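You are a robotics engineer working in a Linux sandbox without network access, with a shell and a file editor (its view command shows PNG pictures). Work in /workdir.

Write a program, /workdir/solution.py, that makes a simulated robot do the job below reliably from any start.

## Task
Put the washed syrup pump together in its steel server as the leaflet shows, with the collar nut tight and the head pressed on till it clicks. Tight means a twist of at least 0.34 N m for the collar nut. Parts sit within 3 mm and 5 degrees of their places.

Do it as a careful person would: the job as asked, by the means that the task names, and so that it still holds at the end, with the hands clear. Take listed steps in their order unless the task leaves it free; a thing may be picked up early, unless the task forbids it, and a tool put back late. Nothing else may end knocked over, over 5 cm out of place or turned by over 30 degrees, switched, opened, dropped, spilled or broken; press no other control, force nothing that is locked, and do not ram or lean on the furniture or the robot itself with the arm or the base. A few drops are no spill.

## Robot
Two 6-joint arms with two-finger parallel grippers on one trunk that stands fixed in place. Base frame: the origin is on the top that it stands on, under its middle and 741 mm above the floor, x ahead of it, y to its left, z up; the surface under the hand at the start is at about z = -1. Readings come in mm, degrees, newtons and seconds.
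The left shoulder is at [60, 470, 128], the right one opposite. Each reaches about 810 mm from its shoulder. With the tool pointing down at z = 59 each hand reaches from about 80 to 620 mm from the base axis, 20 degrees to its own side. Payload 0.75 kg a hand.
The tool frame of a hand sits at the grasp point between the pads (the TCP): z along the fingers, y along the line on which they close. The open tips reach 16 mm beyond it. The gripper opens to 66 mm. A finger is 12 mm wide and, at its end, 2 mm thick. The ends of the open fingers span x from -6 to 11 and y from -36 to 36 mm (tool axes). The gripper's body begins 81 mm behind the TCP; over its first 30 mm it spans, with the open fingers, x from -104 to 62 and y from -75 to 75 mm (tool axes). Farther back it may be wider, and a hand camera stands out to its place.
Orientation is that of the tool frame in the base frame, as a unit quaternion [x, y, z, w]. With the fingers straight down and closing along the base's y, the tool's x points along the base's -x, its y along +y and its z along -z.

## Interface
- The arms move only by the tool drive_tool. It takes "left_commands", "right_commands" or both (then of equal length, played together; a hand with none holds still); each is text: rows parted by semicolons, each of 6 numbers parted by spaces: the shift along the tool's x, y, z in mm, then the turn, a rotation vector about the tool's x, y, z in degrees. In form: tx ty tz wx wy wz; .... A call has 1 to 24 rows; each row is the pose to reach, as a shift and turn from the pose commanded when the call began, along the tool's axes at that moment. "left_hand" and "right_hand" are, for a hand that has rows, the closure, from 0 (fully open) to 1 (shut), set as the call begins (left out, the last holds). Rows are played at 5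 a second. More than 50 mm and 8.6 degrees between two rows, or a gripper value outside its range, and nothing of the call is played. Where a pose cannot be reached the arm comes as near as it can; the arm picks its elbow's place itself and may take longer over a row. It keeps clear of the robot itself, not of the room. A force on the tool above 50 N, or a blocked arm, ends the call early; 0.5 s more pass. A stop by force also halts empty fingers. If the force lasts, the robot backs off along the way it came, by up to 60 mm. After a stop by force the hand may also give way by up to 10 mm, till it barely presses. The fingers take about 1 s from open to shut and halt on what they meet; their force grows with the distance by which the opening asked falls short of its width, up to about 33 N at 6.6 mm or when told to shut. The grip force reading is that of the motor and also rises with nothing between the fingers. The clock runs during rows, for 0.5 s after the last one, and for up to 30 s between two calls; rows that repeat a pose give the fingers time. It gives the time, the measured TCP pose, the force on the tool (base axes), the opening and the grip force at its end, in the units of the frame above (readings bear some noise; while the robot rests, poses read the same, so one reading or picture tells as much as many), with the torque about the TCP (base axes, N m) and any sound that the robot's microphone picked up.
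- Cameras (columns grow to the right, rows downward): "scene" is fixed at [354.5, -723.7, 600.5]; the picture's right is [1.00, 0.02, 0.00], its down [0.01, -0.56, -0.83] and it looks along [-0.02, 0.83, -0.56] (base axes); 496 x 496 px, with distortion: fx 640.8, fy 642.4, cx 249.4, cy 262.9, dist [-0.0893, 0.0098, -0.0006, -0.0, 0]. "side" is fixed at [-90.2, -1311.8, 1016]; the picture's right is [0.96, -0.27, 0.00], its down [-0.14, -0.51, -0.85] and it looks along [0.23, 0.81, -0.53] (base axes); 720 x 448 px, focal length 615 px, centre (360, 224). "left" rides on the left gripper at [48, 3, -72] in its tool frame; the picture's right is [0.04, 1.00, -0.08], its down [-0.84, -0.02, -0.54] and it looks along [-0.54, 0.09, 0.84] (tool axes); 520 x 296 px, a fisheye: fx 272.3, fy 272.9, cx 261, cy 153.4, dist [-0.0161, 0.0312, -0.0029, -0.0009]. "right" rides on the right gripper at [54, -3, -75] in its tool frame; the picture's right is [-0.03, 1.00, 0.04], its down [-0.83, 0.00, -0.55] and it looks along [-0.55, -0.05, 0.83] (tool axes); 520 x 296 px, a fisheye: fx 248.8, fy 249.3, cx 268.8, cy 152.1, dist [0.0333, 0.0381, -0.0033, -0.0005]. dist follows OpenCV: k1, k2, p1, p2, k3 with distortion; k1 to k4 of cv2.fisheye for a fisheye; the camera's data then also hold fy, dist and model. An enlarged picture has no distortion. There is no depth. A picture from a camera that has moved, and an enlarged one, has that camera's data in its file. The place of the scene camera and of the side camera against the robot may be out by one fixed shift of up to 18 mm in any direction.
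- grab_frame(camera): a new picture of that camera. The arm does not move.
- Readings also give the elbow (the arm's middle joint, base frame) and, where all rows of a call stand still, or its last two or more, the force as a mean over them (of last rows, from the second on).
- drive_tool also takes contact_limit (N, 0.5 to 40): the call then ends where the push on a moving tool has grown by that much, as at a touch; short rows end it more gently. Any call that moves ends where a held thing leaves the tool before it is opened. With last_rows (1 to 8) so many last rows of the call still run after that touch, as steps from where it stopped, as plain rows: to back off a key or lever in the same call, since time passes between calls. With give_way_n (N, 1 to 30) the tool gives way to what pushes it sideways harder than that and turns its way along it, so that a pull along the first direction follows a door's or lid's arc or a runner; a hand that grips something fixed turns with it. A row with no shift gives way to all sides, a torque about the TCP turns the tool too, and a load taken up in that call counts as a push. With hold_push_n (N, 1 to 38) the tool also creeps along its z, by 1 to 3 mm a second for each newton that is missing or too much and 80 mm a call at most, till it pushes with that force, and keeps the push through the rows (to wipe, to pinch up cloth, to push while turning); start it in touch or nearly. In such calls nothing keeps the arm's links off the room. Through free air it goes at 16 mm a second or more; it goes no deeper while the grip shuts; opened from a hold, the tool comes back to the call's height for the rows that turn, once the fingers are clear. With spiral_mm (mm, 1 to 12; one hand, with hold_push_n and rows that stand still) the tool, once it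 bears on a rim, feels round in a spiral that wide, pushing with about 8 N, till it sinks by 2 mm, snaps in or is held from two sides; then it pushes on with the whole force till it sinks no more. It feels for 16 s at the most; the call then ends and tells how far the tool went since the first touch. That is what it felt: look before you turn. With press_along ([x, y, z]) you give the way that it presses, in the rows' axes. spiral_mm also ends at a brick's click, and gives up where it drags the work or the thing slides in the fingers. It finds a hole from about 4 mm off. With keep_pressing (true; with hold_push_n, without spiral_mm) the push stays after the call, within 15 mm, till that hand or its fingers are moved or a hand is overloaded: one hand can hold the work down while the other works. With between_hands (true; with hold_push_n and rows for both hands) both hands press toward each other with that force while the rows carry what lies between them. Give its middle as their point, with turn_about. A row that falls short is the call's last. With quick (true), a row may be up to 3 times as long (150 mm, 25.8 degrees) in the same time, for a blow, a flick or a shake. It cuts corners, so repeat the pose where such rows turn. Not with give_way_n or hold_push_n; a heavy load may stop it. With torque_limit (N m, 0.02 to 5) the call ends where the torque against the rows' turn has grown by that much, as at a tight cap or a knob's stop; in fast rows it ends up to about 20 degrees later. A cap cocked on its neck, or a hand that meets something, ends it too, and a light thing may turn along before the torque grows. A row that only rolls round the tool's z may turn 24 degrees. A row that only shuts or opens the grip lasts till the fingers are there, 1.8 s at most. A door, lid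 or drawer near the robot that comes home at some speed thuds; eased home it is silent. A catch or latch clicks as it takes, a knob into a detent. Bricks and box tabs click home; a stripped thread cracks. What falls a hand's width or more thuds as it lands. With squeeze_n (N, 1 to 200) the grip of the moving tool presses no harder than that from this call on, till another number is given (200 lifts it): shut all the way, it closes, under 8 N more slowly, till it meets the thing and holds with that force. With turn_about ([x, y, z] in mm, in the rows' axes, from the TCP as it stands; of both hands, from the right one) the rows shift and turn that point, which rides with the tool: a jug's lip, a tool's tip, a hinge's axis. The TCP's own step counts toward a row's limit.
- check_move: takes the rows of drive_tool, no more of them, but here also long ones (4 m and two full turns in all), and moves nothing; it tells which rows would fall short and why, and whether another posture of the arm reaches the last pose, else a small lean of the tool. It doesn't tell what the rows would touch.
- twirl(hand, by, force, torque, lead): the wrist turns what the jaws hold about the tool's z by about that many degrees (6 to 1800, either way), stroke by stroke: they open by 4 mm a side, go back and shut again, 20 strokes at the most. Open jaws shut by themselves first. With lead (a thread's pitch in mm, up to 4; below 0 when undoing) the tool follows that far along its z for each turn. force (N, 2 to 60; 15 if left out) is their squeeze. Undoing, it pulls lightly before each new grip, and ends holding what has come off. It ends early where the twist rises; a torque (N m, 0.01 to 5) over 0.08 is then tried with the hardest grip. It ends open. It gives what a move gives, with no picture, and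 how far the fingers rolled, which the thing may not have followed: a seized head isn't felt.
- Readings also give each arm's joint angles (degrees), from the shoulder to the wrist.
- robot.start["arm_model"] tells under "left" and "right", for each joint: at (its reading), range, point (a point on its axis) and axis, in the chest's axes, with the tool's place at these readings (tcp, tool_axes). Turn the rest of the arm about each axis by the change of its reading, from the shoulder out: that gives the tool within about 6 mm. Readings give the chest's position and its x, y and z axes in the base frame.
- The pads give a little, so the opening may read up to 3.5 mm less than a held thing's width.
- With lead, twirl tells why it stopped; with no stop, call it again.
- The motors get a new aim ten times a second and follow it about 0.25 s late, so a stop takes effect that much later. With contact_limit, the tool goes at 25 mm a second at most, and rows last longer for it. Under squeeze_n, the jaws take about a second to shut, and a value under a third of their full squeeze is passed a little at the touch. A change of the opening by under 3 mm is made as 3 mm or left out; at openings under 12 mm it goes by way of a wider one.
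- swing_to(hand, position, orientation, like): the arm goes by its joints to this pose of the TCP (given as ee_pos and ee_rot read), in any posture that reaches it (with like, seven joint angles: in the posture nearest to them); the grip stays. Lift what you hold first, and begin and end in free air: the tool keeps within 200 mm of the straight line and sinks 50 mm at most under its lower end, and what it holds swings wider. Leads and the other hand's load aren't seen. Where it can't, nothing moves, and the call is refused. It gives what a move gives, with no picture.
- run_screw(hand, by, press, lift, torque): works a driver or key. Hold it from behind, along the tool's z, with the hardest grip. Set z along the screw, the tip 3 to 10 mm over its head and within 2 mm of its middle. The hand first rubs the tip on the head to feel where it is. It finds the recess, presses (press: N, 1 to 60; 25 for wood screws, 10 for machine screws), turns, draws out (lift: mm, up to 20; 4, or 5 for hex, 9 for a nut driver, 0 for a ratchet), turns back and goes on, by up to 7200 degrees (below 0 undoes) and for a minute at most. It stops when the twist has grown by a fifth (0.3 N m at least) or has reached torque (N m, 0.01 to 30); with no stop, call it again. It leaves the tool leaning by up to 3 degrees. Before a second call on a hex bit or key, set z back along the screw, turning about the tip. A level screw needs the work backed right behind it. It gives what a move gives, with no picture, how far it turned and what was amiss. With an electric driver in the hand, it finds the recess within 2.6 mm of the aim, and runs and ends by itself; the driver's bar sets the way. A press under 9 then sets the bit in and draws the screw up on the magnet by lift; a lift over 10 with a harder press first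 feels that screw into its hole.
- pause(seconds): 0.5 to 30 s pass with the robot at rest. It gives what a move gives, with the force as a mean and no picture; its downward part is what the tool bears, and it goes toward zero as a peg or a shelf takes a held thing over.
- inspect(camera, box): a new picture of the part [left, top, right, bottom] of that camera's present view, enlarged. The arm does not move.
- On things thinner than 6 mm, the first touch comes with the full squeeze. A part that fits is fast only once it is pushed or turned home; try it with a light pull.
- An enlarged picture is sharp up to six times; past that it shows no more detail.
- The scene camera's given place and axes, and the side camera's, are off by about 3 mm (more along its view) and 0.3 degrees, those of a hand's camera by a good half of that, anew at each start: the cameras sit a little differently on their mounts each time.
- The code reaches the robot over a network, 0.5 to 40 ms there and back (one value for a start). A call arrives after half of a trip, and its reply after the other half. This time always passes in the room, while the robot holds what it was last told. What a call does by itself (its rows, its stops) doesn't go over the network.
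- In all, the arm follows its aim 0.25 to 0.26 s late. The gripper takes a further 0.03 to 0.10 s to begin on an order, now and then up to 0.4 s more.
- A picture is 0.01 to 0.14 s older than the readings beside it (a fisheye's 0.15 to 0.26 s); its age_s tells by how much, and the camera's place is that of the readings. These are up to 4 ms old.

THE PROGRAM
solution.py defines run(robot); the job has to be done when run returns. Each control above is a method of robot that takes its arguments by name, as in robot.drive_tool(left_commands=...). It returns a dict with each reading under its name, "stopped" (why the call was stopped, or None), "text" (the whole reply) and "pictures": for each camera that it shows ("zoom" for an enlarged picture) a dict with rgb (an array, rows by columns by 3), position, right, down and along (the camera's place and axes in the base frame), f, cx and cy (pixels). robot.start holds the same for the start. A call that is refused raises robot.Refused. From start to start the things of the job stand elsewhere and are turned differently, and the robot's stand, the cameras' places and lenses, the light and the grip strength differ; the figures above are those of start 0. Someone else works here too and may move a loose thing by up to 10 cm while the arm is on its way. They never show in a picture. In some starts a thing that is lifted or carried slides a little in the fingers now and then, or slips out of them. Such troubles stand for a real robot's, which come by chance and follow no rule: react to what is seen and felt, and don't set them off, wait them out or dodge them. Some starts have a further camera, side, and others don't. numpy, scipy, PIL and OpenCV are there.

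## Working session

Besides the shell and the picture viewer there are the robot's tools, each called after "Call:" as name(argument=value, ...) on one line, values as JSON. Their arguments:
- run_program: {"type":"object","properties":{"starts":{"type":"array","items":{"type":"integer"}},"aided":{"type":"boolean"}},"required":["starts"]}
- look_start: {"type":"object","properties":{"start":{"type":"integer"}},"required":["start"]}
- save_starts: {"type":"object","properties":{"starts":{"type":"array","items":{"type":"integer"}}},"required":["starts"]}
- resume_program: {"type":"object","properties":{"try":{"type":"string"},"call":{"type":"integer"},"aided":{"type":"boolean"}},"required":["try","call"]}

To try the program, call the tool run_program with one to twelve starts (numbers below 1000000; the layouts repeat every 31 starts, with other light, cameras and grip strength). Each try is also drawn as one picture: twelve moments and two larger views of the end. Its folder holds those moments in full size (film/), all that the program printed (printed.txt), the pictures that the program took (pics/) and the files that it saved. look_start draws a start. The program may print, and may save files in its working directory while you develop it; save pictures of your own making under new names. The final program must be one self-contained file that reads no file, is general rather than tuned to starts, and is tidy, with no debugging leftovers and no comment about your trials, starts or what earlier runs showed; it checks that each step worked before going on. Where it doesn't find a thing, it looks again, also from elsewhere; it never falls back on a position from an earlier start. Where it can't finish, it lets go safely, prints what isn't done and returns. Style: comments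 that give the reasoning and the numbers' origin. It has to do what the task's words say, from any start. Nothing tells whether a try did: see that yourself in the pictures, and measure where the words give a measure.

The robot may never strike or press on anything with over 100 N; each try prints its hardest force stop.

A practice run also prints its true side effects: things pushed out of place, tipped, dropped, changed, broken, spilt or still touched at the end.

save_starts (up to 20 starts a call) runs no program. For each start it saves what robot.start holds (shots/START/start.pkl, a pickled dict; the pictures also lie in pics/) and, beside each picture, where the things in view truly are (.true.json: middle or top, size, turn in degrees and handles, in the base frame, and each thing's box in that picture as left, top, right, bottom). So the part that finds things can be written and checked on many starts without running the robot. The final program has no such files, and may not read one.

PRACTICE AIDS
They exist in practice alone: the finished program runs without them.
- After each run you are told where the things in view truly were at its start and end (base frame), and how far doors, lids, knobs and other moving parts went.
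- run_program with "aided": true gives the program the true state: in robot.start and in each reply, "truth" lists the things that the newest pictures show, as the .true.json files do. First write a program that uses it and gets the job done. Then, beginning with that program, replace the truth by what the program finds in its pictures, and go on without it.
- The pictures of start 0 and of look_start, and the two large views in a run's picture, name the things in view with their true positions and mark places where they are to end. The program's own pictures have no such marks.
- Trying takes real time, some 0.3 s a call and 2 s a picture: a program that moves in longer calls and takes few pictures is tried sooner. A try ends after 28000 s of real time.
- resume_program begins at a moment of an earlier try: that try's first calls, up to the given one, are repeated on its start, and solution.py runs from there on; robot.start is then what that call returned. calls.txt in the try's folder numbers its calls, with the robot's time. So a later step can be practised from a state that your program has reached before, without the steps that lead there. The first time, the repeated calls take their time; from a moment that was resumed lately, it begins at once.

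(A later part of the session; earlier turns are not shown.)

```bash
cd /workdir && cat src/p1_base.py src/p2_shapes.py
```

```text
"""Assemble the syrup pump in its server, in the leaflet's order.

The arms read their pose some millimetres and degrees wrong, while the parts fit with under a
millimetre of play. So one Kalman filter holds the parts' places together with the errors of
arms and cameras, and every picture corrects it by laying the parts' known outlines on the
picture's edges. Moves are planned against that map and servoed joint by joint.

Units are mm, degrees and newtons. A pose is a 4 x 4 matrix in the base frame.
"""
import contextlib
import itertools

import cv2
import numpy as np
from scipy.ndimage import distance_transform_edt, map_coordinates
from scipy.spatial import ConvexHull, KDTree
from scipy.spatial.transform import Rotation

HANDS = ("left", "right")
UP = np.array([0.0, 0.0, 1.0])
norm = np.linalg.norm


class Trouble(Exception):
    """A step did not work out. The caller looks again and retries."""


class GiveUp(Exception):
    """The job cannot be finished."""


class Bump(Trouble):
    """A hand met something where the map has free air."""


class NoWay(Trouble):
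    """The map shows no clear way for a hand."""


class Lost(Trouble):
    """A part does not show where the map has it."""

    def __init__(self, name):
        super().__init__(f"the {name} is not where it was")
        self.name = name


# ---------------------------------------------------------------------------------------------
# Geometry
# ---------------------------------------------------------------------------------------------

def rot_y(angle):
    c, s = np.cos(np.radians(angle)), np.sin(np.radians(angle))
    return np.array([[c, 0, s], [0, 1, 0], [-s, 0, c]])


def rot_z(angle):
    c, s = np.cos(np.radians(angle)), np.sin(np.radians(angle))
    return np.array([[c, -s, 0], [s, c, 0], [0, 0, 1]])


def turn(vector):
    """Rotation matrix of a rotation vector."""
    return cv2.Rodrigues(np.radians(np.asarray(vector, float)))[0]


def turn_of(matrix):
    """Rotation vector of a rotation matrix."""
    return np.degrees(Rotation.from_matrix(matrix[:3, :3]).as_rotvec())


def frame(rotation=np.eye(3), position=(0, 0, 0)):
    pose = np.eye(4)
    pose[:3, :3], pose[:3, 3] = rotation, position
    return pose


def inverse(pose):
    return frame(pose[:3, :3].T, -pose[:3, :3].T @ pose[:3, 3])


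def apply(pose, points):
    return np.asarray(points, float) @ pose[:3, :3].T + pose[:3, 3]


def shifted(pose, shift):
    return frame(pose[:3, :3], pose[:3, 3] + shift)


def nudged(pose, step):
    """The pose shifted by step[:3] and turned about its own origin by step[3:6]."""
    return frame(turn(step[3:6]) @ pose[:3, :3], pose[:3, 3] + step[:3])


def step_between(start, end):
    """The step for which nudged(start, step) is end."""
    return np.r_[end[:3, 3] - start[:3, 3], turn_of(end[:3, :3] @ start[:3, :3].T)]


def unit(vectors):
    return vectors / (norm(vectors, axis=-1, keepdims=True) + 1e-12)


def heading(vector):
    return np.degrees(np.arctan2(vector[1], vector[0]))


def wrap(angle, period=360):
    return (angle + period / 2) % period - period / 2


def tilt_of(pose):
    return np.degrees(np.arccos(np.clip(pose[2, 2], -1, 1)))


def circle(radius, z=0.0, count=24):
    angle = np.arange(count) * 2 * np.pi / count
    return np.c_[radius * np.cos(angle), radius * np.sin(angle), np.full(count, z)]


def table_grid(low, high, spacing, z):
    """Points of a level grid, indexed by x and then y."""
    axes = (np.arange(a, b, spacing) for a, b in zip(low, high))
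    return np.stack(np.meshgrid(*axes, z, indexing="ij"), -1)[:, :, 0]


def pointing_down(yaw, lean=0.0):
    """Tool axes with a level closing line. The camera looks toward the heading yaw, and the
    fingers swing that way by lean."""
    return rot_z(yaw) @ rot_y(180 - lean)


def yaw_of(axes):
    return heading(axes[:, 1]) - 90


def holder(held, stand=np.eye(4)):
    """The tool's pose, at yaw 0 in the frame stand, at which a part that it holds so stands on that frame."""
    up = held[:3, 2]
    ahead = unit(np.cross((0, 1, 0), up))
    return stand @ frame([ahead, np.cross(up, ahead), up]) @ frame(position=-held[:3, 3])


def lean_and_twist(held):
    """The tool's lean when a part that it holds so is upright, and the part's yaw less the tool's."""
    pose = holder(held)
    return heading((-pose[2, 2], pose[0, 2])), heading(pose @ held[:, 0])


# ---------------------------------------------------------------------------------------------
# Arm kinematics (lengths and ranges as in robot.start["arm_model"])
# ---------------------------------------------------------------------------------------------

SHOULDER = {"left": np.array([60.0, 470.0, 128.0]), "right": np.array([60.0, -470.0, 128.0])}
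UPPER_ARM, FOREARM, WRIST_TO_TCP = np.array([60.0, 0.0, 300.0]), 300.0, 199.8
UPPER_ARM_SKEW = np.degrees(np.arctan2(UPPER_ARM[0], UPPER_ARM[2]))
# The ranges, less room for the friction lead. The elbow also keeps off its stretched pose
# (11 degrees) and the wrist off its straight one, where small shifts need large turns.
JOINT_LOW = np.array([-170, -98, 24, -120, 15, -170])
JOINT_HIGH = np.array([170, 65, 165, 120, 121, 170])


def arm_points(hand, q):
    """Elbow, wrist and tool pose at the joint angles q, counted as for the right arm."""
    axes = rot_z(q[0]) @ rot_y(q[1])
    elbow = SHOULDER[hand] + axes @ UPPER_ARM
    axes = axes @ rot_y(q[2])
    wrist = elbow + FOREARM * axes[:, 2]
    axes = axes @ rot_z(q[3]) @ rot_y(q[4]) @ rot_z(q[5])
    return elbow, wrist, frame(axes, wrist + WRIST_TO_TCP * axes[:, 2])


def forward(hand, q):
    return arm_points(hand, q)[2]


def joints_for(hand, pose, least_bend=0.0):
    """Joint angles with the elbow up and the wrist bent down. Beyond reach, the elbow keeps its least bend."""
    wrist = pose[:3, 3] - WRIST_TO_TCP * pose[:3, 2] - SHOULDER[hand]
    upper = norm(UPPER_ARM)
    cosine = np.clip((wrist @ wrist - upper ** 2 - FOREARM ** 2) / (2 * upper * FOREARM), -1, 1)
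    bend = max(np.arccos(cosine), np.radians(least_bend))
    slope = np.arctan2(norm(wrist[:2]), wrist[2]) - np.arctan2(FOREARM * np.sin(bend),
                                                               upper + FOREARM * np.cos(bend))
    waist = heading(wrist)
    shoulder, elbow = np.degrees(slope) - UPPER_ARM_SKEW, np.degrees(bend) + UPPER_ARM_SKEW
    rest = (rot_z(waist) @ rot_y(shoulder + elbow)).T @ pose[:3, :3]
    return np.array([waist, shoulder, elbow, heading(rest[:, 2]), tilt_of(rest),
                     heading((-rest[2, 0], rest[2, 1]))])


def in_range(q):
    """Whether these joints, counted from the waist on, are within their ranges."""
    return bool(np.all((q > JOINT_LOW[:len(q)]) & (q < JOINT_HIGH[:len(q)])))


def shoulder_load(q, weight):
    """Gravity's torque on the shoulder (N m) with this weight in the hand, for links of 2.2 kg in all.

    The shoulder lifts briskly up to about 9, and only at a creep by 10.9.
    """
    levers = np.sin(np.radians([q[1] + UPPER_ARM_SKEW, q[1] + q[2], q[1] + q[2] + q[4]]))
    return levers @ ((6.1, 3.44, 0.77) + weight * np.array([norm(UPPER_ARM), FOREARM, WRIST_TO_TCP]) / 1000)


def weight_of(name):
    """The steel lid weighs from 2 to 5 N; the other parts are light."""
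    return 4.5 if name == "lid" else 0.5 if name else 0.0


def read_pose(reply, hand):
    return frame(Rotation.from_quat(reply[hand + "_ee_rot"]).as_matrix(), reply[hand + "_ee_pos"])


# ---------------------------------------------------------------------------------------------
# Pictures
# ---------------------------------------------------------------------------------------------

class Picture:
    """One picture with its lens, and its edges sorted by direction.

    A hand's picture keeps the joint readings q that it was taken at; without, it rides with the hand.
    """

    DIRECTIONS = 8

    def __init__(self, camera, data, q=None):
        self.camera, self.data, self.q, self.rgb = camera, data, q, np.asarray(data["rgb"])
        axes = np.array([data["right"], data["down"], data["along"]]).T
        self.given = frame(Rotation.from_matrix(axes).as_matrix(), data["position"])
        self.size = np.array(self.rgb.shape[1::-1])
        # Lifting the dark tones gives the black nut's edges as much weight as the white parts'.
        self.smooth = cv2.GaussianBlur(255 * (self.rgb.astype(np.float32) / 255) ** 0.75, (0, 0), 0.8)
        self._edges = self._distances = None

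    def project(self, points):
        """Pixels of points in the camera's frame; those behind it land far outside."""
        x, y, z = np.moveaxis(points, -1, 0)
        data = self.data
        if data.get("model") == "fisheye":
            radius = np.hypot(x, y) + 1e-9
            angle = np.arctan2(radius, z)
            gain = angle * np.polyval([*data["dist"][::-1], 1], np.minimum(angle, 1.4) ** 2) / radius
            a, b = x * gain, y * gain
        else:
            a, b = x / np.maximum(z, 1), y / np.maximum(z, 1)
            if data.get("dist") is not None:
                k1, k2, p1, p2, k3 = data["dist"]
                r2 = np.minimum(a * a + b * b, 1)
                gain = 1 + r2 * (k1 + r2 * (k2 + r2 * k3))
                a, b = (a * gain + 2 * p1 * a * b + p2 * (r2 + 2 * a * a),
                        b * gain + p1 * (r2 + 2 * b * b) + 2 * p2 * a * b)
        pixels = np.stack([data["f"] * a + data["cx"], data.get("fy", data["f"]) * b + data["cy"]], -1)
        return np.where(z[..., None] > 1, pixels - 0.5, -1e4)   # cx, cy count from the first pixel's corner

    def holds(self, pixels, border=3):
        return np.all((pixels >= border) & (pixels <= self.size - 1 - border), axis=-1)

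    def lookup(self, layer, pixels):
        """Values of a picture-sized array at the nearest pixels."""
        at = np.clip(np.rint(pixels), 0, self.size - 1).astype(np.int32)
        return layer[at[..., 1], at[..., 0]]

    def normals(self, points, tangents):
        along = self.project(points + 0.05 * tangents) - self.project(points)
        return unit(along[:, ::-1] * (1, -1))

    @property
    def edges(self):
        """Canny edges of the strongest colour channel: mask, direction, least slope that counts."""
        if self._edges is None:
            dx, dy = (cv2.Sobel(self.smooth, cv2.CV_32F, *order) for order in ((1, 0), (0, 1)))
            channel = np.argmax(dx * dx + dy * dy, axis=2)[..., None]
            dx, dy = (np.take_along_axis(d, channel, 2)[..., 0] for d in (dx, dy))
            # Most of a picture is plain, so a low percentile of the slope measures its grain.
            least = max(14.0, 2.6 * np.percentile(np.hypot(dx, dy), 25))
            mask = cv2.Canny(dx.astype(np.int16), dy.astype(np.int16), least, 2 * least, L2gradient=True)
            self._edges = mask > 0, np.degrees(np.arctan2(dy, dx)), least / 8   # Sobel's gain is 8
        return self._edges

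    def edge_distance(self, pixels, normals):
        """Distance from each pixel to the nearest edge that runs about the same way."""
        sector = 180 / self.DIRECTIONS
        if self._distances is None:
            mask, direction, _ = self.edges
            self._distances = np.stack([
                cv2.distanceTransform(np.uint8(~(mask & (abs(wrap(direction - k * sector, 180)) < sector))),
                                      cv2.DIST_L2, 3) for k in range(self.DIRECTIONS)], -1).clip(0, self.size[0])
        layer = np.rint(heading(normals.T) / sector).astype(int) % self.DIRECTIONS
        at = np.clip(np.rint(pixels), 0, self.size - 1).astype(np.int32)
        return self._distances[at[..., 1], at[..., 0], layer]

    def nearest_edge(self, pixels, normals, reach):
        """Offset along each normal to the likeliest edge within reach, and whether there is one."""
        offsets = np.arange(-reach - 1.5, reach + 1.51, 0.5)
        line = (pixels[:, None] + offsets[:, None] * normals[:, None]).astype(np.float32)
        side = (normals[:, None, ::-1] * (1, -1)).astype(np.float32)

        def colours(at):
            return cv2.remap(self.smooth, at, None, cv2.INTER_LINEAR, borderMode=cv2.BORDER_REPLICATE)

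        before, on, after = colours(line - side), colours(line), colours(line + side)
        mean = (before + on + after) / 3
        slope = abs(mean[:, 4:] - mean[:, :-4]).max(axis=2) / 2
        askew = abs(after - before)[:, 2:-2].max(axis=2) / 2
        offsets, middle = offsets[3:-3], slope[:, 1:-1]
        peak = ((middle > slope[:, :-2]) & (middle >= slope[:, 2:]) & (middle > self.edges[2])
                & (askew[:, 1:-1] < 0.6 * middle))
        merit = peak * middle ** 0.4 * np.exp(-(offsets / reach) ** 2)
        row, best = np.arange(len(pixels)), merit.argmax(axis=1)
        a, b, c = (slope[row, best + k] for k in range(3))
        fraction = np.clip(0.5 * (a - c) / np.minimum(a - 2 * b + c, -1e-6), -1, 1)
        return offsets[best] + 0.5 * fraction, merit[row, best] > 0


# ---------------------------------------------------------------------------------------------
# Shapes. Sizes were measured in enlarged pictures; the whole pump shares one scale factor,
# which the filter finds anew. A part's origin is the middle of its foot, z its axis.
# ---------------------------------------------------------------------------------------------

class Shape:
    """What a part looks like and what room it takes.

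    rings (radius, z), squares (half width, z) and lines (polylines) are its sharp edges.
    rods (start, end, radius) are round walls, whose outline depends on the eye.
    tubes (inner radius, outer radius, bottom, top) and boxes (the same in half widths) are solid.
    """

    SPACING = 2.5   # between edge samples
    ROUGH = 0.12    # how far the true edges may lie from these
    SKIN = 0.3      # solids shrink by this, so that they do not hide their own edges
    SURE = 0.6      # share of the outline that has to show: the part gives 0.7 up, others under 0.45

    def __init__(self, rings=(), squares=(), lines=(), rods=(), tubes=(), boxes=(), period=0):
        self.rods = [(np.array(a, float), np.array(b, float), r) for a, b, r in rods]
        self.tubes, self.boxes = tubes, boxes
        self.period = period   # the turn about z that leaves its looks unchanged; 0: any
        self.height = max(solid[3] for solid in (*tubes, *boxes))
        self.curves = []
        for radius, z in rings:
            points = circle(radius, z, max(28, int(2 * np.pi * radius / self.SPACING)))
            self.curves.append((points, unit(np.cross(UP, points))))
        sides = [[rot_z(a) @ (w, -w, z), rot_z(a) @ (w, w, z)]
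                 for w, z in squares for a in range(0, 360, 90)]
        for line in (*sides, *lines):
            pieces = [self.along(a, b) for a, b in itertools.pairwise(np.array(line, float))]
            self.curves.append(tuple(np.vstack(column) for column in zip(*pieces)))
        self.skin = self.outer_points()
        self.radius = norm(self.skin[:, :2], axis=1).max()
        self.girth = max(solid[1] for solid in (*tubes, *boxes))   # the same without corners and spout

    def along(self, start, end):
        count = int(np.clip(norm(end - start) / self.SPACING, 1, 22))
        points = start + (np.arange(count)[:, None] + 0.5) / count * (end - start)
        return points, np.tile(unit(end - start), (count, 1))

    def outer_points(self):
        points = [circle(r, z, 16) for _, r, low, high in self.tubes
                  for z in np.linspace(low, high, int((high - low) / 12) + 2)]
        for _, w, low, high in self.boxes:
            for z, angle in itertools.product((low, high), range(0, 360, 90)):
                points.append(np.linspace((w, -w, z), (w, w, z), 9) @ rot_z(angle).T)
        points += [np.linspace(a, b, 6) + (0, 0, dz) for a, b, r in self.slanted_rods() for dz in (-r, r)]
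        return np.vstack(points)

    def slanted_rods(self):
        return [rod for rod in self.rods if norm((rod[1] - rod[0])[:2]) > 0]

    def outlines(self, eye):
        for start, end, radius in self.rods:
            axis = unit(end - start)
            toward = eye - start - axis * (axis @ (eye - start))
            cosine = radius / max(norm(toward), 1e-6)
            if cosine < 0.9:
                for side in (1, -1):
                    out = cosine * unit(toward) + side * np.sqrt(1 - cosine ** 2) * np.cross(axis, unit(toward))
                    yield self.along(start + radius * out, end + radius * out)

    def edges(self, eye):
        """Points, tangents and curve numbers of the edges that an eye (in its frame) can see."""
        curves = [*self.curves, *self.outlines(eye)]
        points, tangents = (np.vstack(column) for column in zip(*curves))
        numbers = np.concatenate([np.full(len(c[0]), k) for k, c in enumerate(curves)])
        seen = ~self.hides(eye, points, self.SKIN)
        return points[seen], tangents[seen], numbers[seen]

    def hides(self, eye, points, shrink):
        """Whether the line from each point to the eye passes through the solids."""
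        ray = eye - points
        ray[abs(ray) < 1e-6] = 1e-6
        hidden = np.zeros(len(points), bool)
        for square, solids in ((False, self.tubes), (True, self.boxes)):
            for inner, outer, low, high in solids:
                ends = (np.array([[low + shrink], [high - shrink]]) - points[:, 2]) / ray[:, 2]
                enter, leave = np.clip(ends.min(0), 0, 1), np.clip(ends.max(0), 0, 1)
                farthest = np.maximum(*(norm((points + t[:, None] * ray)[:, :2], np.inf if square else 2, 1)
                                        for t in (enter, leave)))
                if square:
                    walls = ((outer - shrink) * np.array([[[-1]], [[1]]]) - points[:, :2]) / ray[:, :2]
                    crosses = np.maximum(enter, walls.min(0).max(1)) < np.minimum(leave, walls.max(0).min(1))
                else:
                    nearest = np.clip(-(points * ray)[:, :2].sum(1) / (ray[:, :2] ** 2).sum(1), enter, leave)
                    crosses = norm((points + nearest[:, None] * ray)[:, :2], axis=1) < outer - shrink
                hidden |= (enter < leave) & crosses & (farthest > inner + shrink)
        for start, end, radius in self.slanted_rods():
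            for bead in np.linspace(start, end, 8):
                share = np.clip(((bead - points) * ray).sum(1) / (ray * ray).sum(1), 0, 1)
                hidden |= norm(points + share[:, None] * ray - bead, axis=1) < radius - shrink
        return hidden

    def distance(self, points):
        """Distance from points to the part, with its bores taken as filled."""
        gaps = []
        for order, solids in ((2, self.tubes), (np.inf, self.boxes)):
            radial = norm(points[:, :2], order, 1)
            for _, outer, low, high in solids:
                side, end = radial - outer, np.maximum(low - points[:, 2], points[:, 2] - high)
                gaps.append(np.where((side > 0) & (end > 0), np.hypot(side, end), np.maximum(side, end)))
        for start, end, radius in self.slanted_rods():
            share = np.clip((points - start) @ (end - start) / norm(end - start) ** 2, 0, 1)
            gaps.append(norm(points - start - share[:, None] * (end - start), axis=1) - radius)
        return np.min(gaps, axis=0)


class Ball(Shape):
    """A mirror ball. On the table its rim is faint, but the horizon in it is plain to see."""

    def __init__(self, radius, on_table):
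        super().__init__(tubes=[(0, radius, 0, 2 * radius)])
        self.on_table = on_table

    def edges(self, eye):
        middle = self.radius * UP
        view = unit(eye - middle)
        across = unit(np.cross(view, (0.31, 0.95, 0.02)))
        ring = circle(1, 0, 32 if self.on_table else 96)
        sine = self.radius / norm(eye - middle)
        rim = sine * view + np.sqrt(1 - sine ** 2) * (ring[:, :1] * across + ring[:, 1:2] * np.cross(view, across))
        curves = [rim, unit(view + ring)] if self.on_table else [rim]
        tangents = [unit(np.roll(curve, -1, 0) - np.roll(curve, 1, 0)) for curve in curves]
        return middle + self.radius * np.vstack(curves), np.vstack(tangents), np.arange(len(curves)).repeat(len(ring))


class Coil(Shape):
    """A right-handed spring whose ends lie flat. Its edges are the two sides of its wire."""

    ROUGH = 0.3   # the wire is faceted, and its underside mirrors the table
    SURE = 0.47

    def __init__(self, radius, wire, height, turns, flat):
        super().__init__(tubes=[(radius - wire, radius + wire, 0, height)], period=360)
        wound = (np.arange(16 * turns) + 0.5) / 16
        self.wire = wire
        self.path = np.c_[radius * np.cos(2 * np.pi * wound), radius * np.sin(2 * np.pi * wound),
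                          np.interp(wound, [flat, turns - flat], [wire + 0.5, height - wire - 0.5])]

    def edges(self, eye):
        tangents = unit(np.gradient(self.path, axis=0))
        side = self.wire * unit(np.cross(tangents, eye - self.path))
        quarters = np.arange(2 * len(side)) * 4 // (2 * len(side))
        return np.vstack([self.path + side, self.path - side]), np.vstack([tangents] * 2), quarters


def wall(radius, low, high):
    return (0, 0, low), (0, 0, high), radius


SERVER_CORNERS = [[(x, y, 20), (x, y, 97.8)] for x in (-60.6, 60.6) for y in (-60.6, 60.6)]
NECK = dict(rings=[(21.55, 29.7), (19.3, 29.7), (18.0, 28.4), (21.7, 10.1)], rods=[wall(21.75, 10.5, 28)],
            tubes=[(18.0, 21.6, 0, 28.4), (19.3, 21.55, 20, 29.7)])
SHAPES = {
    "server": Shape(
        squares=[(60.6, 97.8), (48.3, 97.8), (47.0, 96.1)], lines=SERVER_CORNERS,
        boxes=[(47.0, 60.6, 0, 96.1), (48.3, 60.6, 90, 97.8)], period=90),
    "closed": Shape(   # the server under its lid, for finding it again
        squares=[(60.6, 97.8), (57.6, 100.6)], lines=SERVER_CORNERS, boxes=[(0, 60.6, 0, 97.8)], period=90),
    "lid": Shape(squares=[(57.6, 10.0)], boxes=[(15, 57.6, 7, 10.0), (15, 46.3, 0, 8)], period=90, **NECK),
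    "neck": Shape(**NECK),   # of the seated lid, whose edge cannot be told from the server's rim in glare
    "cylinder": Shape(
        rings=[(21.5, 99.8), (15.6, 99.8), (14.1, 98.4), (21.5, 91.2), (17.65, 0)],
        rods=[wall(17.65, 1, 90), wall(21.5, 91.2, 99.8)],
        tubes=[(14.1, 17.65, 0, 95), (14.1, 21.5, 91.2, 98.4), (15.6, 21.5, 95, 99.8)]),
    "ball": Ball(6.35, on_table=True), "lifted ball": Ball(6.35, on_table=False),
    "spring": Coil(11.25, 0.95, 43.0, turns=7, flat=0.65),
    "plunger": Shape(
        rings=[(8.3, 101.5), (7.3, 101.5), (13.8, 11.9), (13.75, 0.5), (13.8, 4.7), (13.8, 7.2)],
        rods=[wall(8.9, 13, 57), wall(8.9, 57, 100.5), wall(13.8, 1, 11.9)],
        tubes=[(7.3, 8.9, 10, 100.6), (7.3, 8.3, 90, 101.5), (0, 13.8, 0, 11.9)]),
    "nut": Shape(
        rings=[(27.2, 22.4), (9.4, 22.4), (27.25, 0), (24.3, 0)], rods=[wall(27.5, 0, 22.4)],
        tubes=[(9.4, 27.2, 0, 22.4)]),
    "ring": Shape(
        rings=[(14.6, 13.6), (10.3, 13.6), (9.3, 12.65), (14.6, 0)], rods=[wall(14.6, 0, 13.6)],
        tubes=[(9.3, 14.6, 0, 12.65), (10.3, 14.6, 9, 13.6)]),
    # The spout points along the head's x.
    "head": Shape(
        rings=[(18.55, 29.3), (22.5, 25.4), (22.5, 17.5), (15.65, 0), (10.3, 0)],
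        rods=[wall(22.5, 17.5, 25.4), wall(15.65, 0, 14), ((23, 0, 20.5), (56, 0, 20.5), 4.85),
              ((62.8, 0, 16), (66.9, 0, 7), 4.85)],
        tubes=[(0, 15.65, 0, 18), (0, 22.5, 17.5, 25.4), (0, 18.55, 20, 29.3)], period=360),
}
# A part that falls may land on its side. From their sizes: the axis's tilt then, and the middle's height.
TOPPLED = {"cylinder": (87.6, 19.75), "spring": (90.0, 12.2), "plunger": (93.2, 11.65),
           "nut": (90.0, 27.4), "ring": (90.0, 14.6), "head": (68.6, 19.9)}
SPOUT_ROLL = 78.4            # the toppled head rolls till its spout, this far from straight down, meets the table
UPENDING = ("nut", "head")   # these may land on their tops; the ring is alike at both ends


def toppled(name, scale, side=1):
    """The pose of a part that lies with its middle over the origin and its top toward this side of x."""
    tilt, height = TOPPLED[name]
    axes = rot_y(side * tilt)
    return frame(axes, scale * (height * UP - SHAPES[name].height / 2 * axes[:, 2]))


def upended(name, scale):
    """The pose of a part that lies on its top."""
    return frame(turn((180, 0, 0)), scale * SHAPES[name].height * UP)


# The gripper in tool axes, measured in pictures from the side. A finger is a wedge; each row
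# is one cut through it: z, x from and to, and y from and to beyond half the opening.
FINGER = np.array([(16.5, -1.4, 8.7, 0.0, 1.2), (-31, -17.9, 21.0, 4.4, 22.0),
                   (-47, -24.0, 30.0, 6.5, 26.0), (-70, -24.0, 30.0, 8.0, 27.0)])
# The three edges of a fingertip that stand out against the table in the hand's own camera.
FINGER_OUTLINE = np.array([[(-1.4, -0.1, 16.5), (-11.2, 2.55, -11.5)], [(-1.4, -0.1, 16.5), (8.7, -0.1, 16.5)],
                           [(8.7, 0.8, 16.5), (14.05, 13.95, -11.5)]])
PAD_X = 3.5        # the middle of the fingertips
TIP_Z = FINGER[0, 0]
FULL_OPENING = 66.0
# Rail, hand camera, the bracket opposite to it and the wrist, by their opposite corners.
GRIPPER_BLOCKS = [((-18, -74, -96), (22, 74, -70)), ((20, -13, -95), (67, 13, -66)),
                  ((-112, -26, -142), (-30, 26, -96)), ((-36, -30, -200), (22, 30, -96))]


def finger_corners(opening, side):
    """Corners of each cut through one finger, in order round the cut."""
    return np.array([[(x, side * (opening / 2 + y), z) for x, y in ((x0, y0), (x1, y0), (x1, y1), (x0, y1))]
                     for z, x0, x1, y0, y1 in FINGER])


def fingers_hide(eye, points, opening, margin=0.8):
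    """Whether the line from each point to the eye (in tool axes) passes through a finger."""
    hidden = np.zeros(len(points), bool)
    for side in (1, -1):
        for low, high in itertools.pairwise(finger_corners(opening, side)):
            planes = ConvexHull(np.vstack([low, high]), qhull_options="QJ").equations
            outside = points @ planes[:, :3].T + planes[:, 3] - margin
            rate = (eye - points) @ planes[:, :3].T
            crossing = -outside / np.where(abs(rate) < 1e-9, 1e-9, rate)
            enter = np.where(rate < 0, crossing, 0).max(axis=1)
            leave = np.where(rate >= 0, crossing, 1).min(axis=1)
            hidden |= np.maximum(enter, 0) < np.minimum(leave, 1)
    return hidden


def finger_edges(opening):
    """The fingertips' outline, like Shape.edges."""
    ends = np.vstack([(FINGER_OUTLINE + (0, opening / 2, 0)) * (1, side, 1) for side in (1, -1)])
    points = np.vstack([np.linspace(a, b, 18)[1:-1] for a, b in ends])
    return points, unit(ends[:, 1] - ends[:, 0]).repeat(16, axis=0), np.arange(len(ends)).repeat(16)
```

```bash
cd /workdir && cat src/p3_filter.py
```

```text
# ---------------------------------------------------------------------------------------------
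# The filter: where everything is, and how wrong the arms and cameras read
# ---------------------------------------------------------------------------------------------

PARTS = ("server", "lid", "cylinder", "inlet ball", "spring", "plunger", "nut", "ring",
         "outlet ball", "head")   # in the leaflet's order


def shape_of(name):
    return SHAPES[name.split()[-1]]


class Fit:
    """How well a part's outline lay on a picture: the share of its samples that met an edge."""

    def __init__(self, share=0.0, samples=0, surprise=0.0, state=None, spread=None, shape=Shape):
        self.share, self.samples, self.surprise = share, samples, surprise
        self.state, self.spread = state, spread
        # It takes less to correct a part where it is expected than to tell it from all other things.
        self.fair = bool(samples >= 20 and share >= 0.75 * shape.SURE and surprise < 5)
        self.sure = bool(samples >= 50 and share >= shape.SURE and surprise < 5)

    def __bool__(self):
        return self.fair


class Scene:
    """An extended Kalman filter over small corrections to all poses."""

    # Standard deviations. Those of the cameras and arms follow the task's description.
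    ARM_DOUBT = {"joints": [0.8, 1, 1, 3, 3, 3], "sag": [0.8] * 3, "base": [7] * 3 + [0.4] * 3,
                 "tip": [2.5] * 3, "local": [0.7] * 3 + [0.15] * 3, "mount": [1.3] * 3 + [0.2] * 3}
    LOCAL_RANGE = 150.0   # travel after which the unexplained rest of an arm's error is new
    # Play of the seated parts: shifts, and turns about a point 30 mm up, where the plunger is guided.
    PLAY = {"lid": [0.8, 0.8, 0, 0, 0, 0.5], "cylinder": [0.25, 0.25, 0.1, 0, 0, 0], "nut": [0.3, 0.3, 0.3, 0, 0, 0],
            "plunger": [0.3, 0.3, 0.6, 1.3, 1.3, 0], "ring": [0.5, 0.5, 0, 0, 0, 0]}

    def __init__(self, start):
        doubts = {"scale": [0.025], "table": [6.0], "scene": [9] * 3 + [0.3] * 3, "side": [9] * 3 + [0.3] * 3}
        doubts.update({(hand, key): doubt for hand in HANDS for key, doubt in self.ARM_DOUBT.items()})
        doubts.update({name: [0] * 6 for name in PARTS})
        ends = np.cumsum([len(doubt) for doubt in doubts.values()])
        self.slot = {key: np.arange(end - len(doubt), end) for (key, doubt), end in zip(doubts.items(), ends)}
        self.state = np.zeros(ends[-1])
        self.state[self.slot["scale"]], self.state[self.slot["table"]] = 0.985, -4.0
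        self.spread = np.diag(np.concatenate(list(doubts.values())) ** 2.0)
        self.parent, self.nominal = {}, {}   # a part rests on "table", on a part, or is in a hand
        self.pinned = {}
        self.q = {hand: joints_for(hand, read_pose(start, hand)) for hand in HANDS}
        self.opening = {hand: start[hand + "_opening"] for hand in HANDS}
        self.mount = {hand: inverse(read_pose(start, hand)) @ Picture(hand, start["pictures"][hand]).given
                      for hand in HANDS}
        self.random = np.random.default_rng(0)

    # ----- poses -----

    def value(self, key, state=None):
        return (self.state if state is None else state)[self.slot[key]]

    @property
    def scale(self):
        return self.value("scale")[0]

    @property
    def table(self):
        return self.value("table")[0]

    def tool(self, hand, q=None, state=None):
        """Where the tool truly is when the motors read q."""
        q = self.q[hand] if q is None else q
        joints, sag, base, tip, local = (self.value((hand, key), state)
                                         for key in ("joints", "sag", "base", "tip", "local"))
        true = q + joints
        levers = np.sin(np.radians([q[1] + UPPER_ARM_SKEW, q[1] + q[2], q[1] + q[2] + q[4]]))
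        true[[1, 2, 4]] += sag * levers
        foot = frame(position=SHOULDER[hand])
        return nudged(nudged(foot, base) @ inverse(foot) @ forward(hand, true) @ frame(position=tip), local)

    def joints_at(self, hand, pose):
        """The motor readings at which the tool is truly at the pose.

        The elbow is never stretched, since it could come back bent the other way.
        """
        read = pose
        for _ in range(3):
            q = joints_for(hand, read)
            read = forward(hand, q) @ inverse(self.tool(hand, q)) @ pose
        return joints_for(hand, read, least_bend=9)

    def eye(self, picture, state=None):
        if picture.camera in HANDS:
            mount = nudged(self.mount[picture.camera], self.value((picture.camera, "mount"), state))
            return self.tool(picture.camera, picture.q, state) @ mount
        return nudged(picture.given, self.value(picture.camera, state))

    def relative(self, name, state=None):
        """A part's pose on its parent."""
        return nudged(self.nominal[name], self.value(name, state))

    def pose(self, name, state=None):
        if name in HANDS:
            return self.tool(name, state=state)
        pose, parent = self.relative(name, state), self.parent[name]
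        if parent == "table":
            return shifted(pose, self.value("table", state) * UP)
        if parent not in HANDS:
            pose[:3, 3] *= self.value("scale", state)
        return self.pose(parent, state) @ pose

    def points(self, name, points):
        return apply(self.pose(name), self.scale * np.asarray(points, float))

    def stack(self, name):
        """A part and all that rests on it."""
        return [name] + [top for rider, parent in self.parent.items() if parent == name for top in self.stack(rider)]

    def held_by(self, hand):
        return next((name for name, parent in self.parent.items() if parent == hand), None)

    # ----- changes -----

    def put(self, name, parent, pose, doubt, pivot=(0, 0, 0)):
        """Place a part anew. Its doubts are shifts and turns about the pivot, in the parent's axes."""
        slot = self.slot[name]
        self.parent[name], self.nominal[name] = parent, pose
        self.state[slot] = self.spread[slot, :] = self.spread[:, slot] = 0
        self.loosen(name, doubt, pivot)

    def loosen(self, name, doubt, pivot=(0, 0, 0)):
        modes = np.eye(6)
        lever = self.relative(name)[:3, :3] @ -np.asarray(pivot, float)
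        modes[:3, 3:] = np.radians(np.cross(np.eye(3), lever).T)
        modes = modes * doubt
        if not shape_of(name).period:   # a round part's turn about its axis cannot be seen
            axis = self.relative(name)[:3, 2]
            modes[3:] -= np.outer(axis, axis @ modes[3:])
        self.spread[np.ix_(self.slot[name], self.slot[name])] += modes @ modes.T

    def doubt_turn(self, name, angle):
        """Take a part's turn about its own axis as unknown by this much, whatever was known before."""
        spin = np.zeros(len(self.state))
        spin[self.slot[name][3:]] = self.relative(name)[:3, 2]
        others = np.eye(len(spin)) - np.outer(spin, spin)
        self.spread = others @ self.spread @ others + angle ** 2 * np.outer(spin, spin)

    def pin(self, name, height):
        """From now on a part counts as lying square at this height on its parent, within its play."""
        yaw = heading(self.relative(name)[:, 0])
        self.pinned[name] = frame(rot_z(yaw - wrap(yaw, 90)), height * UP)
        self.shaken()

    def shaken(self, times=1.0):
        """After a touch, the server may have slid and its parts lie anywhere within their play."""
        self.loosen("server", times * np.array([1, 1, 0, 0, 0, 1.5]))
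        for name, seat in self.pinned.items():
            self.put(name, self.parent[name], seat, self.PLAY[name], 30 * UP)

    def doubt_arm(self, hand, times):
        slot = self.slot[hand, "local"]
        self.spread[slot, slot] += np.square(times * np.array(self.ARM_DOUBT["local"]))

    def forget(self, name):
        self.parent.pop(name, None)

    def swap(self, one, other):
        for entries in (self.slot, self.parent, self.nominal):
            entries.update({b: entries.pop(a) for a, b in ((one, other), (other, one)) if a in entries})

    def snapshot(self):
        return self.state.copy(), self.spread.copy(), dict(self.parent), dict(self.nominal)

    def revert(self, snapshot):
        self.state, self.spread, self.parent, self.nominal = (item.copy() for item in snapshot)

    def moved(self, hand, q):
        """Take a new reading. The farther the arm went, the less its local error is known."""
        step = step_between(forward(hand, self.q[hand]), forward(hand, q))
        kept = np.exp(-(norm(step[:3]) + 2 * norm(step[3:]) + 0.3) / self.LOCAL_RANGE)
        slot = self.slot[hand, "local"]
        self.state[slot] *= kept
        self.spread[slot, :] *= kept
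        self.spread[:, slot] *= kept
        self.spread[slot, slot] += (1 - kept ** 2) * np.square(self.ARM_DOUBT["local"])
        self.q[hand] = q

    # ----- pictures -----

    def in_camera(self, picture, name, state):
        """Pose in the camera's frame and scale of a part, or of a hand's fingers."""
        scale = 1.0 if name in HANDS else self.value("scale", state)[0]
        return inverse(self.eye(picture, state)) @ self.pose(name, state), scale

    def sensitivity(self, picture, name):
        """How that pose (6 rows) and scale (1 row) change with the state."""
        owners, link = {"scale", "table", picture.camera}, name
        while link is not None:
            owners.add(link)
            link = self.parent.get(link)
        pose, scale = self.in_camera(picture, name, self.state)
        rows = np.zeros((7, len(self.state)))
        for key, slot in self.slot.items():
            if (key[0] if isinstance(key, tuple) else key) in owners:
                for index in slot:
                    state = self.state.copy()
                    state[index] += 1e-3
                    other, other_scale = self.in_camera(picture, name, state)
                    rows[:, index] = np.r_[step_between(pose, other), other_scale / scale - 1] / 1e-3
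        if name not in HANDS and not self.looks_of(name).period:   # a round part tells nothing of the server's turn
            rows[:, self.slot["server"][5]] = 0
        return rows

    def hidden(self, picture, points, but=(), state=None):
        """Whether other parts or the camera's own fingers stand before points in the base frame."""
        eye = self.eye(picture, state)[:3, 3]
        hidden = np.zeros(len(points), bool)
        for other in self.parent:
            if other not in but:
                back = inverse(self.pose(other, state))
                hidden |= shape_of(other).hides(apply(back, eye) / self.scale,
                                                apply(back, points) / self.scale, Shape.SKIN)
        if picture.camera in HANDS and picture.camera not in but:
            back = inverse(self.tool(picture.camera, picture.q, state))
            hidden |= fingers_hide(apply(back, eye), apply(back, points), self.opening[picture.camera])
        return hidden

    def looks_of(self, name):
        if name.endswith("ball") and self.parent[name] != "table":
            return SHAPES["lifted ball"]
        return SHAPES["neck"] if name == "lid" and name in self.pinned else shape_of(name)

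    def samples(self, picture, name, state):
        """The visible edge samples in the camera's frame: origin, points, normals, curve numbers."""
        pose, scale = self.in_camera(picture, name, state)
        if name in HANDS:
            points, tangents, curves = finger_edges(self.opening[name])
        else:
            points, tangents, curves = self.looks_of(name).edges(inverse(pose)[:3, 3] / scale)
        points = apply(pose, scale * points)
        seen = picture.holds(picture.project(points))
        seen[seen] = ~self.hidden(picture, apply(self.eye(picture, state), points[seen]), (name,), state)
        points = points[seen]
        return pose[:3, 3], points, picture.normals(points, tangents[seen] @ pose[:3, :3].T), curves[seen]

    def coarse_step(self, picture, origin, points, normals, doubt):
        """The best of many poses drawn from the doubt, narrowed down round by round."""
        pick = self.random.permutation(len(points))[:130]
        points, normals = points[pick], normals[pick]
        values, vectors = np.linalg.eigh(doubt)
        root = vectors * np.sqrt(np.maximum(values, 0))
        # Order the modes by how far they move the outline, in pixels.
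        _, reach, modes = np.linalg.svd(pixel_rates(picture, origin, points).reshape(-1, 7) @ root,
                                        full_matrices=False)
        reach, root = reach / np.sqrt(len(points)), root @ modes.T
        if reach[0] < 0.8:
            return np.zeros(7)
        tolerance = max(2.0, reach[0] / 6)
        draws = 1.4 * self.random.standard_normal((int(np.clip(150 * reach[0], 600, 5000)), 7))
        for _ in range(int(np.log(tolerance / 1.5) / np.log(1.5)) + 3):
            steps = draws @ root.T
            turns = Rotation.from_rotvec(steps[:, 3:6], degrees=True).as_matrix() * (1 + steps[:, 6, None, None])
            pixels = picture.project((points - origin) @ turns.transpose(0, 2, 1) + origin + steps[:, None, :3])
            score = (np.exp(-0.5 * (picture.edge_distance(pixels, normals) / tolerance) ** 2).mean(axis=1)
                     - 0.004 * (draws ** 2).sum(axis=1))
            best = draws[np.argsort(-score)[:60]]
            jitter = np.minimum(0.5, 0.8 * tolerance / (reach + 1e-9))
            draws = np.vstack([best, best.repeat(20, axis=0) + jitter * self.random.standard_normal((1200, 7))])
            tolerance = max(1.3, tolerance / 1.5)
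        return root @ best[0]

    def fit(self, picture, name):
        """Lay a part's outline on the picture, without changing the filter yet."""
        origin, points, normals, _ = self.samples(picture, name, self.state)
        if len(points) < 20:
            return Fit()
        rows = self.sensitivity(picture, name)
        cross = self.spread @ rows.T
        doubt = rows @ cross
        units = np.array([1, 1, 1, 1, 1, 1, 0.01])
        weight = np.linalg.inv(doubt + np.diag(1e-6 * units ** 2))
        state = self.state + cross @ weight @ self.coarse_step(picture, origin, points, normals, doubt)
        shape = Shape if name in HANDS else shape_of(name)
        rough = shape.ROUGH * picture.data["f"] / np.median(norm(points, axis=1))
        for reach in max(1.3, 1.3 * rough) * np.array([3.0, 2.3, 1.9, 1.55, 1.55]):
            origin, points, normals, curves = self.samples(picture, name, state)
            if len(points) < 20:
                return Fit()
            offsets, found = picture.nearest_edge(picture.project(points), normals, reach)
            rates = np.einsum("ni,nik->nk", normals, pixel_rates(picture, origin, points))
            # A curve errs as a whole (by its roughness and 0.4 px of blur), so however many
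            # samples it has, it counts as six at most.
            weights = found * np.minimum(1, 6 / np.bincount(curves)[curves]) / (0.4 ** 2 + rough ** 2)
            weights = weights / (1 + (2.5 * offsets / reach) ** 2)
            information = rates.T @ (weights[:, None] * rates)
            gain = cross @ np.linalg.inv(np.eye(7) + information @ doubt)
            state = self.state + gain @ (rates.T @ (weights * offsets) + information @ rows @ (state - self.state))
        step = rows @ (state - self.state)
        spread = self.spread - gain @ information @ cross.T
        return Fit(np.mean(found & (abs(offsets) < reach / 1.55)), len(points), np.sqrt(step @ weight @ step),
                   state, (spread + spread.T) / 2, shape)

    def fit_any_turn(self, picture, name):
        """The best fit from eight turns, since the spring's coils look alike. It is left at that turn."""
        self.doubt_turn(name, 20)
        fits = []
        for _ in range(8):
            self.nominal[name] = self.nominal[name] @ frame(rot_z(45))
            fits.append((self.fit(picture, name), self.nominal[name]))
        best, self.nominal[name] = max(fits, key=lambda pair: (bool(pair[0]), pair[0].share))
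        return best

    def fit_rolled(self, picture, name):
        """The head may roll between the pads. Only the spout shows that, with a tenth of the samples,
        and glare on it can fake some degrees. So a new turn has to fit clearly better."""
        kept, spread = self.fit(picture, name), self.spread
        self.doubt_turn(name, 8)
        rolled, self.spread = self.fit(picture, name), spread
        return rolled if rolled.share > kept.share + 0.04 else kept

    def see(self, picture, name, surprise=5.0):
        """Fit a part and learn from it, if it lies within so many deviations of its expected place."""
        if name == "spring" and self.parent[name] not in HANDS:
            fit = self.fit_any_turn(picture, name)
        elif name == "head" and self.parent[name] != "table":
            fit = self.fit_rolled(picture, name)
        else:
            fit = self.fit(picture, name)
        if fit and fit.surprise < surprise:
            self.state, self.spread = fit.state, fit.spread
        return fit

    def middle_in(self, picture, name):
        """The pixel of a part's middle, and how it changes with the state."""
        pose, scale = self.in_camera(picture, name, self.state)
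        middle = apply(pose, [scale * shape_of(name).height / 2 * UP])
        rates = pixel_rates(picture, pose[:3, 3], middle)[0]
        return picture.project(middle)[0], rates @ self.sensitivity(picture, name)

    def doubt_in(self, picture, name):
        """By how many pixels a part may lie off its expected place in a picture."""
        rows = self.middle_in(picture, name)[1]
        return np.sqrt(np.trace(rows @ self.spread @ rows.T))

    def sighted(self, picture, name, pixel):
        """What follows if a part's middle shows at this pixel, give or take two."""
        expected, rows = self.middle_in(picture, name)
        cross, miss = self.spread @ rows.T, pixel - expected
        weight = np.linalg.inv(rows @ cross + 2.0 ** 2 * np.eye(2))
        return Fit(surprise=np.sqrt(miss @ weight @ miss), state=self.state + cross @ weight @ miss,
                   spread=self.spread - cross @ weight @ cross.T)


def pixel_rates(picture, origin, points):
    """Pixel motion of points per mm of shift, degree of turn and unit of growth about the origin."""
    arms = points - origin
    motions = [*np.eye(3), *(np.radians(np.cross(axis, arms)) for axis in np.eye(3)), arms]
    pixels = picture.project(points)
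    return np.stack([(picture.project(points + 1e-3 * motion) - pixels) / 1e-3 for motion in motions], -1)
```

```bash
cd /workdir && cat src/p4_arms.py
```

```text
# ---------------------------------------------------------------------------------------------
# Driving the soft arms
# ---------------------------------------------------------------------------------------------

def between(start, end, shift, angle):
    """Even poses on the straight way from start (left out) to end, with steps no larger than these."""
    step = step_between(start, end)
    count = max(1, int(np.ceil(max(norm(step[:3]) / shift, norm(step[3:]) / angle))))
    return [nudged(start, step * k / count) for k in range(1, count + 1)]


class Arm:
    """One arm. Its joints stick, so each is commanded ahead of its goal by what it takes to slide."""

    # From commanded less read angles: half the width of each joint's dead band, and the scatter
    # of where it comes to rest after sliding on, or back.
    BAND = np.array([0.08, 0.75, 0.3, 0.12, 0.2, 0.18])
    SCATTER_ON = np.array([0.08, 0.12, 0.14, 0.14, 0.15, 0.18])
    SCATTER_BACK = np.array([0.11, 0.28, 0.2, 0.17, 0.2, 0.24])

    def __init__(self, robot, scene, hand):
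        self.robot, self.scene, self.hand = robot, scene, hand
        self.band, self.way = self.BAND, np.zeros(6)
        self.reply, self.heard = robot.start, []
        self.command = self.neutral()

    @property
    def q(self):
        return self.scene.q[self.hand]

    @property
    def pose(self):
        return self.scene.tool(self.hand)

    @property
    def opening(self):
        return self.scene.opening[self.hand]

    @property
    def yaw(self):
        return yaw_of(self.pose)

    @property
    def lean(self):
        return lean_and_twist(inverse(self.pose))[0]

    @property
    def push(self):
        """The downward push of the tool. Friction adds about 3 N to it on the way down."""
        return self.reply[self.hand + "_force"][2]

    @property
    def twist(self):
        """The torque against a clockwise turn, seen from above."""
        return self.reply[self.hand + "_moment"][2]

    def lead(self, q, way):
        """Command less reading of joints that slide that way. Shoulder and elbow also sag."""
        load = np.sin(np.radians(q[1] + UPPER_ARM_SKEW))
        return np.array([0, -0.75 - load, -0.4, 0, 0, 0]) + way * (self.band + np.array([0, 0.4 * load, 0, 0, 0, 0]))

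    def neutral(self):
        """The command that holds the arm where it is, with each joint in the middle of its dead band."""
        return forward(self.hand, self.q + self.lead(self.q, 0))

    def note(self, reply):
        self.reply = reply
        self.heard.append(str(reply.get("heard")))
        for hand in HANDS:
            self.scene.opening[hand] = reply[hand + "_opening"]
            self.scene.moved(hand, joints_for(hand, read_pose(reply, hand)))

    def play(self, commands, **options):
        """Drive through these commanded poses. Tells why it was stopped, if it was."""
        commands = [row for pair in itertools.pairwise([self.command, *commands]) for row in between(*pair, 48, 8.2)]
        for first in range(0, len(commands), 24):   # a call takes 24 rows, each up to 50 mm and 8.6 degrees
            back = inverse(self.command)
            rows = [np.r_[(back @ pose)[:3, 3], turn_of(back @ pose)] for pose in commands[first:first + 24]]
            text = "; ".join(" ".join(f"{value:.3f}" for value in row) for row in rows)
            self.note(self.robot.drive_tool(**{self.hand + "_commands": text}, **options))
            self.command = commands[first + len(rows) - 1]
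            if self.reply["stopped"]:
                self.command = self.neutral()
                break
        return self.reply["stopped"]

    def paced(self, path):
        """More rows where the shoulder lifts a long lever. If it lagged behind the elbow, the tool would dive."""
        weight = weight_of(self.scene.held_by(self.hand))
        for last, q in itertools.pairwise([self.q, *path]):
            most = max(0.8, 2 * (10.4 - shoulder_load(last, weight)))
            yield from np.linspace(last, q, int(max(0, last[1] - q[1]) / most) + 2)[1:]

    def follow(self, path, free=True, rest=3, **options):
        """Go through these joint readings, one a row. In free air, learn the friction from it.

        Some rows of rest follow, since the arm trails by 0.25 s and a picture is as old again.
        """
        way, lead = self.way, joints_for(self.hand, self.command) - self.q
        commands, last, driven = [], self.q, np.zeros(6, bool)
        for q in self.paced(path):
            slides = abs(q - last) > 0.02
            way = np.where(slides, np.sign(q - last), way)
            lead = np.where(slides, self.lead(q, way), lead)
            last, driven = np.where(slides, q, last), driven | slides
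            commands.append(forward(self.hand, last + lead))
        stopped = self.play(commands + commands[-1:] * rest, **options)
        # In free air, friction makes the readings show up to 15 N and 0.3 N m.
        felt = max(norm(self.reply[self.hand + "_force"]) / 15, norm(self.reply[self.hand + "_moment"]) / 0.35)
        if free and (stopped or felt > 1.5):
            raise Bump(stopped or f"the {self.hand} hand met something")
        if free and felt < 1:
            # Rows count from the last command, which the robot never tells. So about half of a miss
            # corrects its estimate, and a little the dead band of the joints that turned back.
            miss = driven * np.clip(last - self.q, -1.5, 1.5)
            widen = 0.15 * miss * way * (way * self.way < 0)
            self.command, self.band = forward(self.hand, last + lead - 0.55 * miss + widen * way), self.band + widen
        self.way = way
        return stopped

    def glide(self, goal, step=35, **options):
        """Move the tool straight to a true pose."""
        return self.follow([self.scene.joints_at(self.hand, pose) for pose in between(self.pose, goal, step, 7)],
                           **options)

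    def grip(self, opening, force=200):
        """Open or shut the fingers. They take a second, and up to 0.5 s to begin."""
        closure = float(np.clip(1 - opening / FULL_OPENING, 0, 1))
        self.play([self.command] * 5, squeeze_n=force, **{self.hand + "_hand": closure})

    def press(self, goal, force, until=lambda: False):
        """Feel down to the goal in small steps. Tells whether that force stopped it on the way."""
        whole, firm = step_between(goal, self.pose), 0
        for _ in range(70):
            lack, left = force - self.push, self.pose[2, 3] - goal[2, 3]
            # Friction can fake a light push in one reading, but not one near the robot's 50 N stop.
            firm = 2 if self.push > 39 else firm + 1 if lack < 0 else 0
            if firm == 2 or left < 0.7 or until():
                break
            # The soft arm veers and tips under load, so half of that is taken back each time.
            # It also yields to side forces, or it would wind up against a bore that guides it.
            step = 0.5 * step_between(self.pose, nudged(goal, whole * min(1, left / whole[2])))
            step[:2] += 0.1 * np.array(self.reply[self.hand + "_force"][:2])
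            step[2] = -np.clip(min(lack / 2, left), 1, 5 if left > 20 else 3.5)
            if self.play([nudged(self.command, step)] * 2):
                raise Trouble(self.reply["stopped"])
        return firm == 2

    def relax(self):
        """Stay in place, without pressing."""
        self.play([self.neutral()] * 2)
        self.way = np.zeros(6)

    def best_step(self, goal, point, slack):
        """Joint readings that bring a point of the tool nearest to where it is at the goal.

        Slack holds the errors in shift and turn that weigh the same. A joint that moves adds its
        scatter and one that rests adds none, so only those move that are worth it.
        """
        at = frame(position=point)
        now = self.pose @ at
        error = step_between(now, goal @ at) / slack
        rates = np.array([step_between(now, self.scene.tool(self.hand, self.q + 0.01 * one) @ at)
                          for one in np.eye(6)]).T / 0.01 / np.c_[slack]
        steps = []
        for moving in list(itertools.product((False, True), repeat=6))[1:]:
            step = np.linalg.lstsq(rates * moving, error, rcond=None)[0] * moving
            scatter = moving * np.where(step * self.way < 0, self.SCATTER_BACK, self.SCATTER_ON)
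            steps.append((norm(rates @ step - error) ** 2 + 0.5 * norm(rates * scatter) ** 2, step))
        step = min(steps, key=lambda pair: pair[0])[1]
        return self.q + step if abs(step).max() < 6 else self.scene.joints_at(self.hand, goal)   # rates hold nearby

    def miss(self, goal, point):
        at = frame(position=point)
        return step_between(goal @ at, self.pose @ at)

    def settle(self, goal, point, slack, tries=8):
        """Inch to the goal until the point is within the slack. Tells whether it got there."""
        if self.scene.joints_at(self.hand, goal)[2] < JOINT_LOW[2] - 2:
            raise NoWay(f"the {self.hand} hand does not reach")
        for _ in range(tries):
            if norm(self.miss(goal, point) / slack) < 1:
                return True
            self.follow([self.best_step(goal, point, slack)])
        return norm(self.miss(goal, point) / slack) < 1
```

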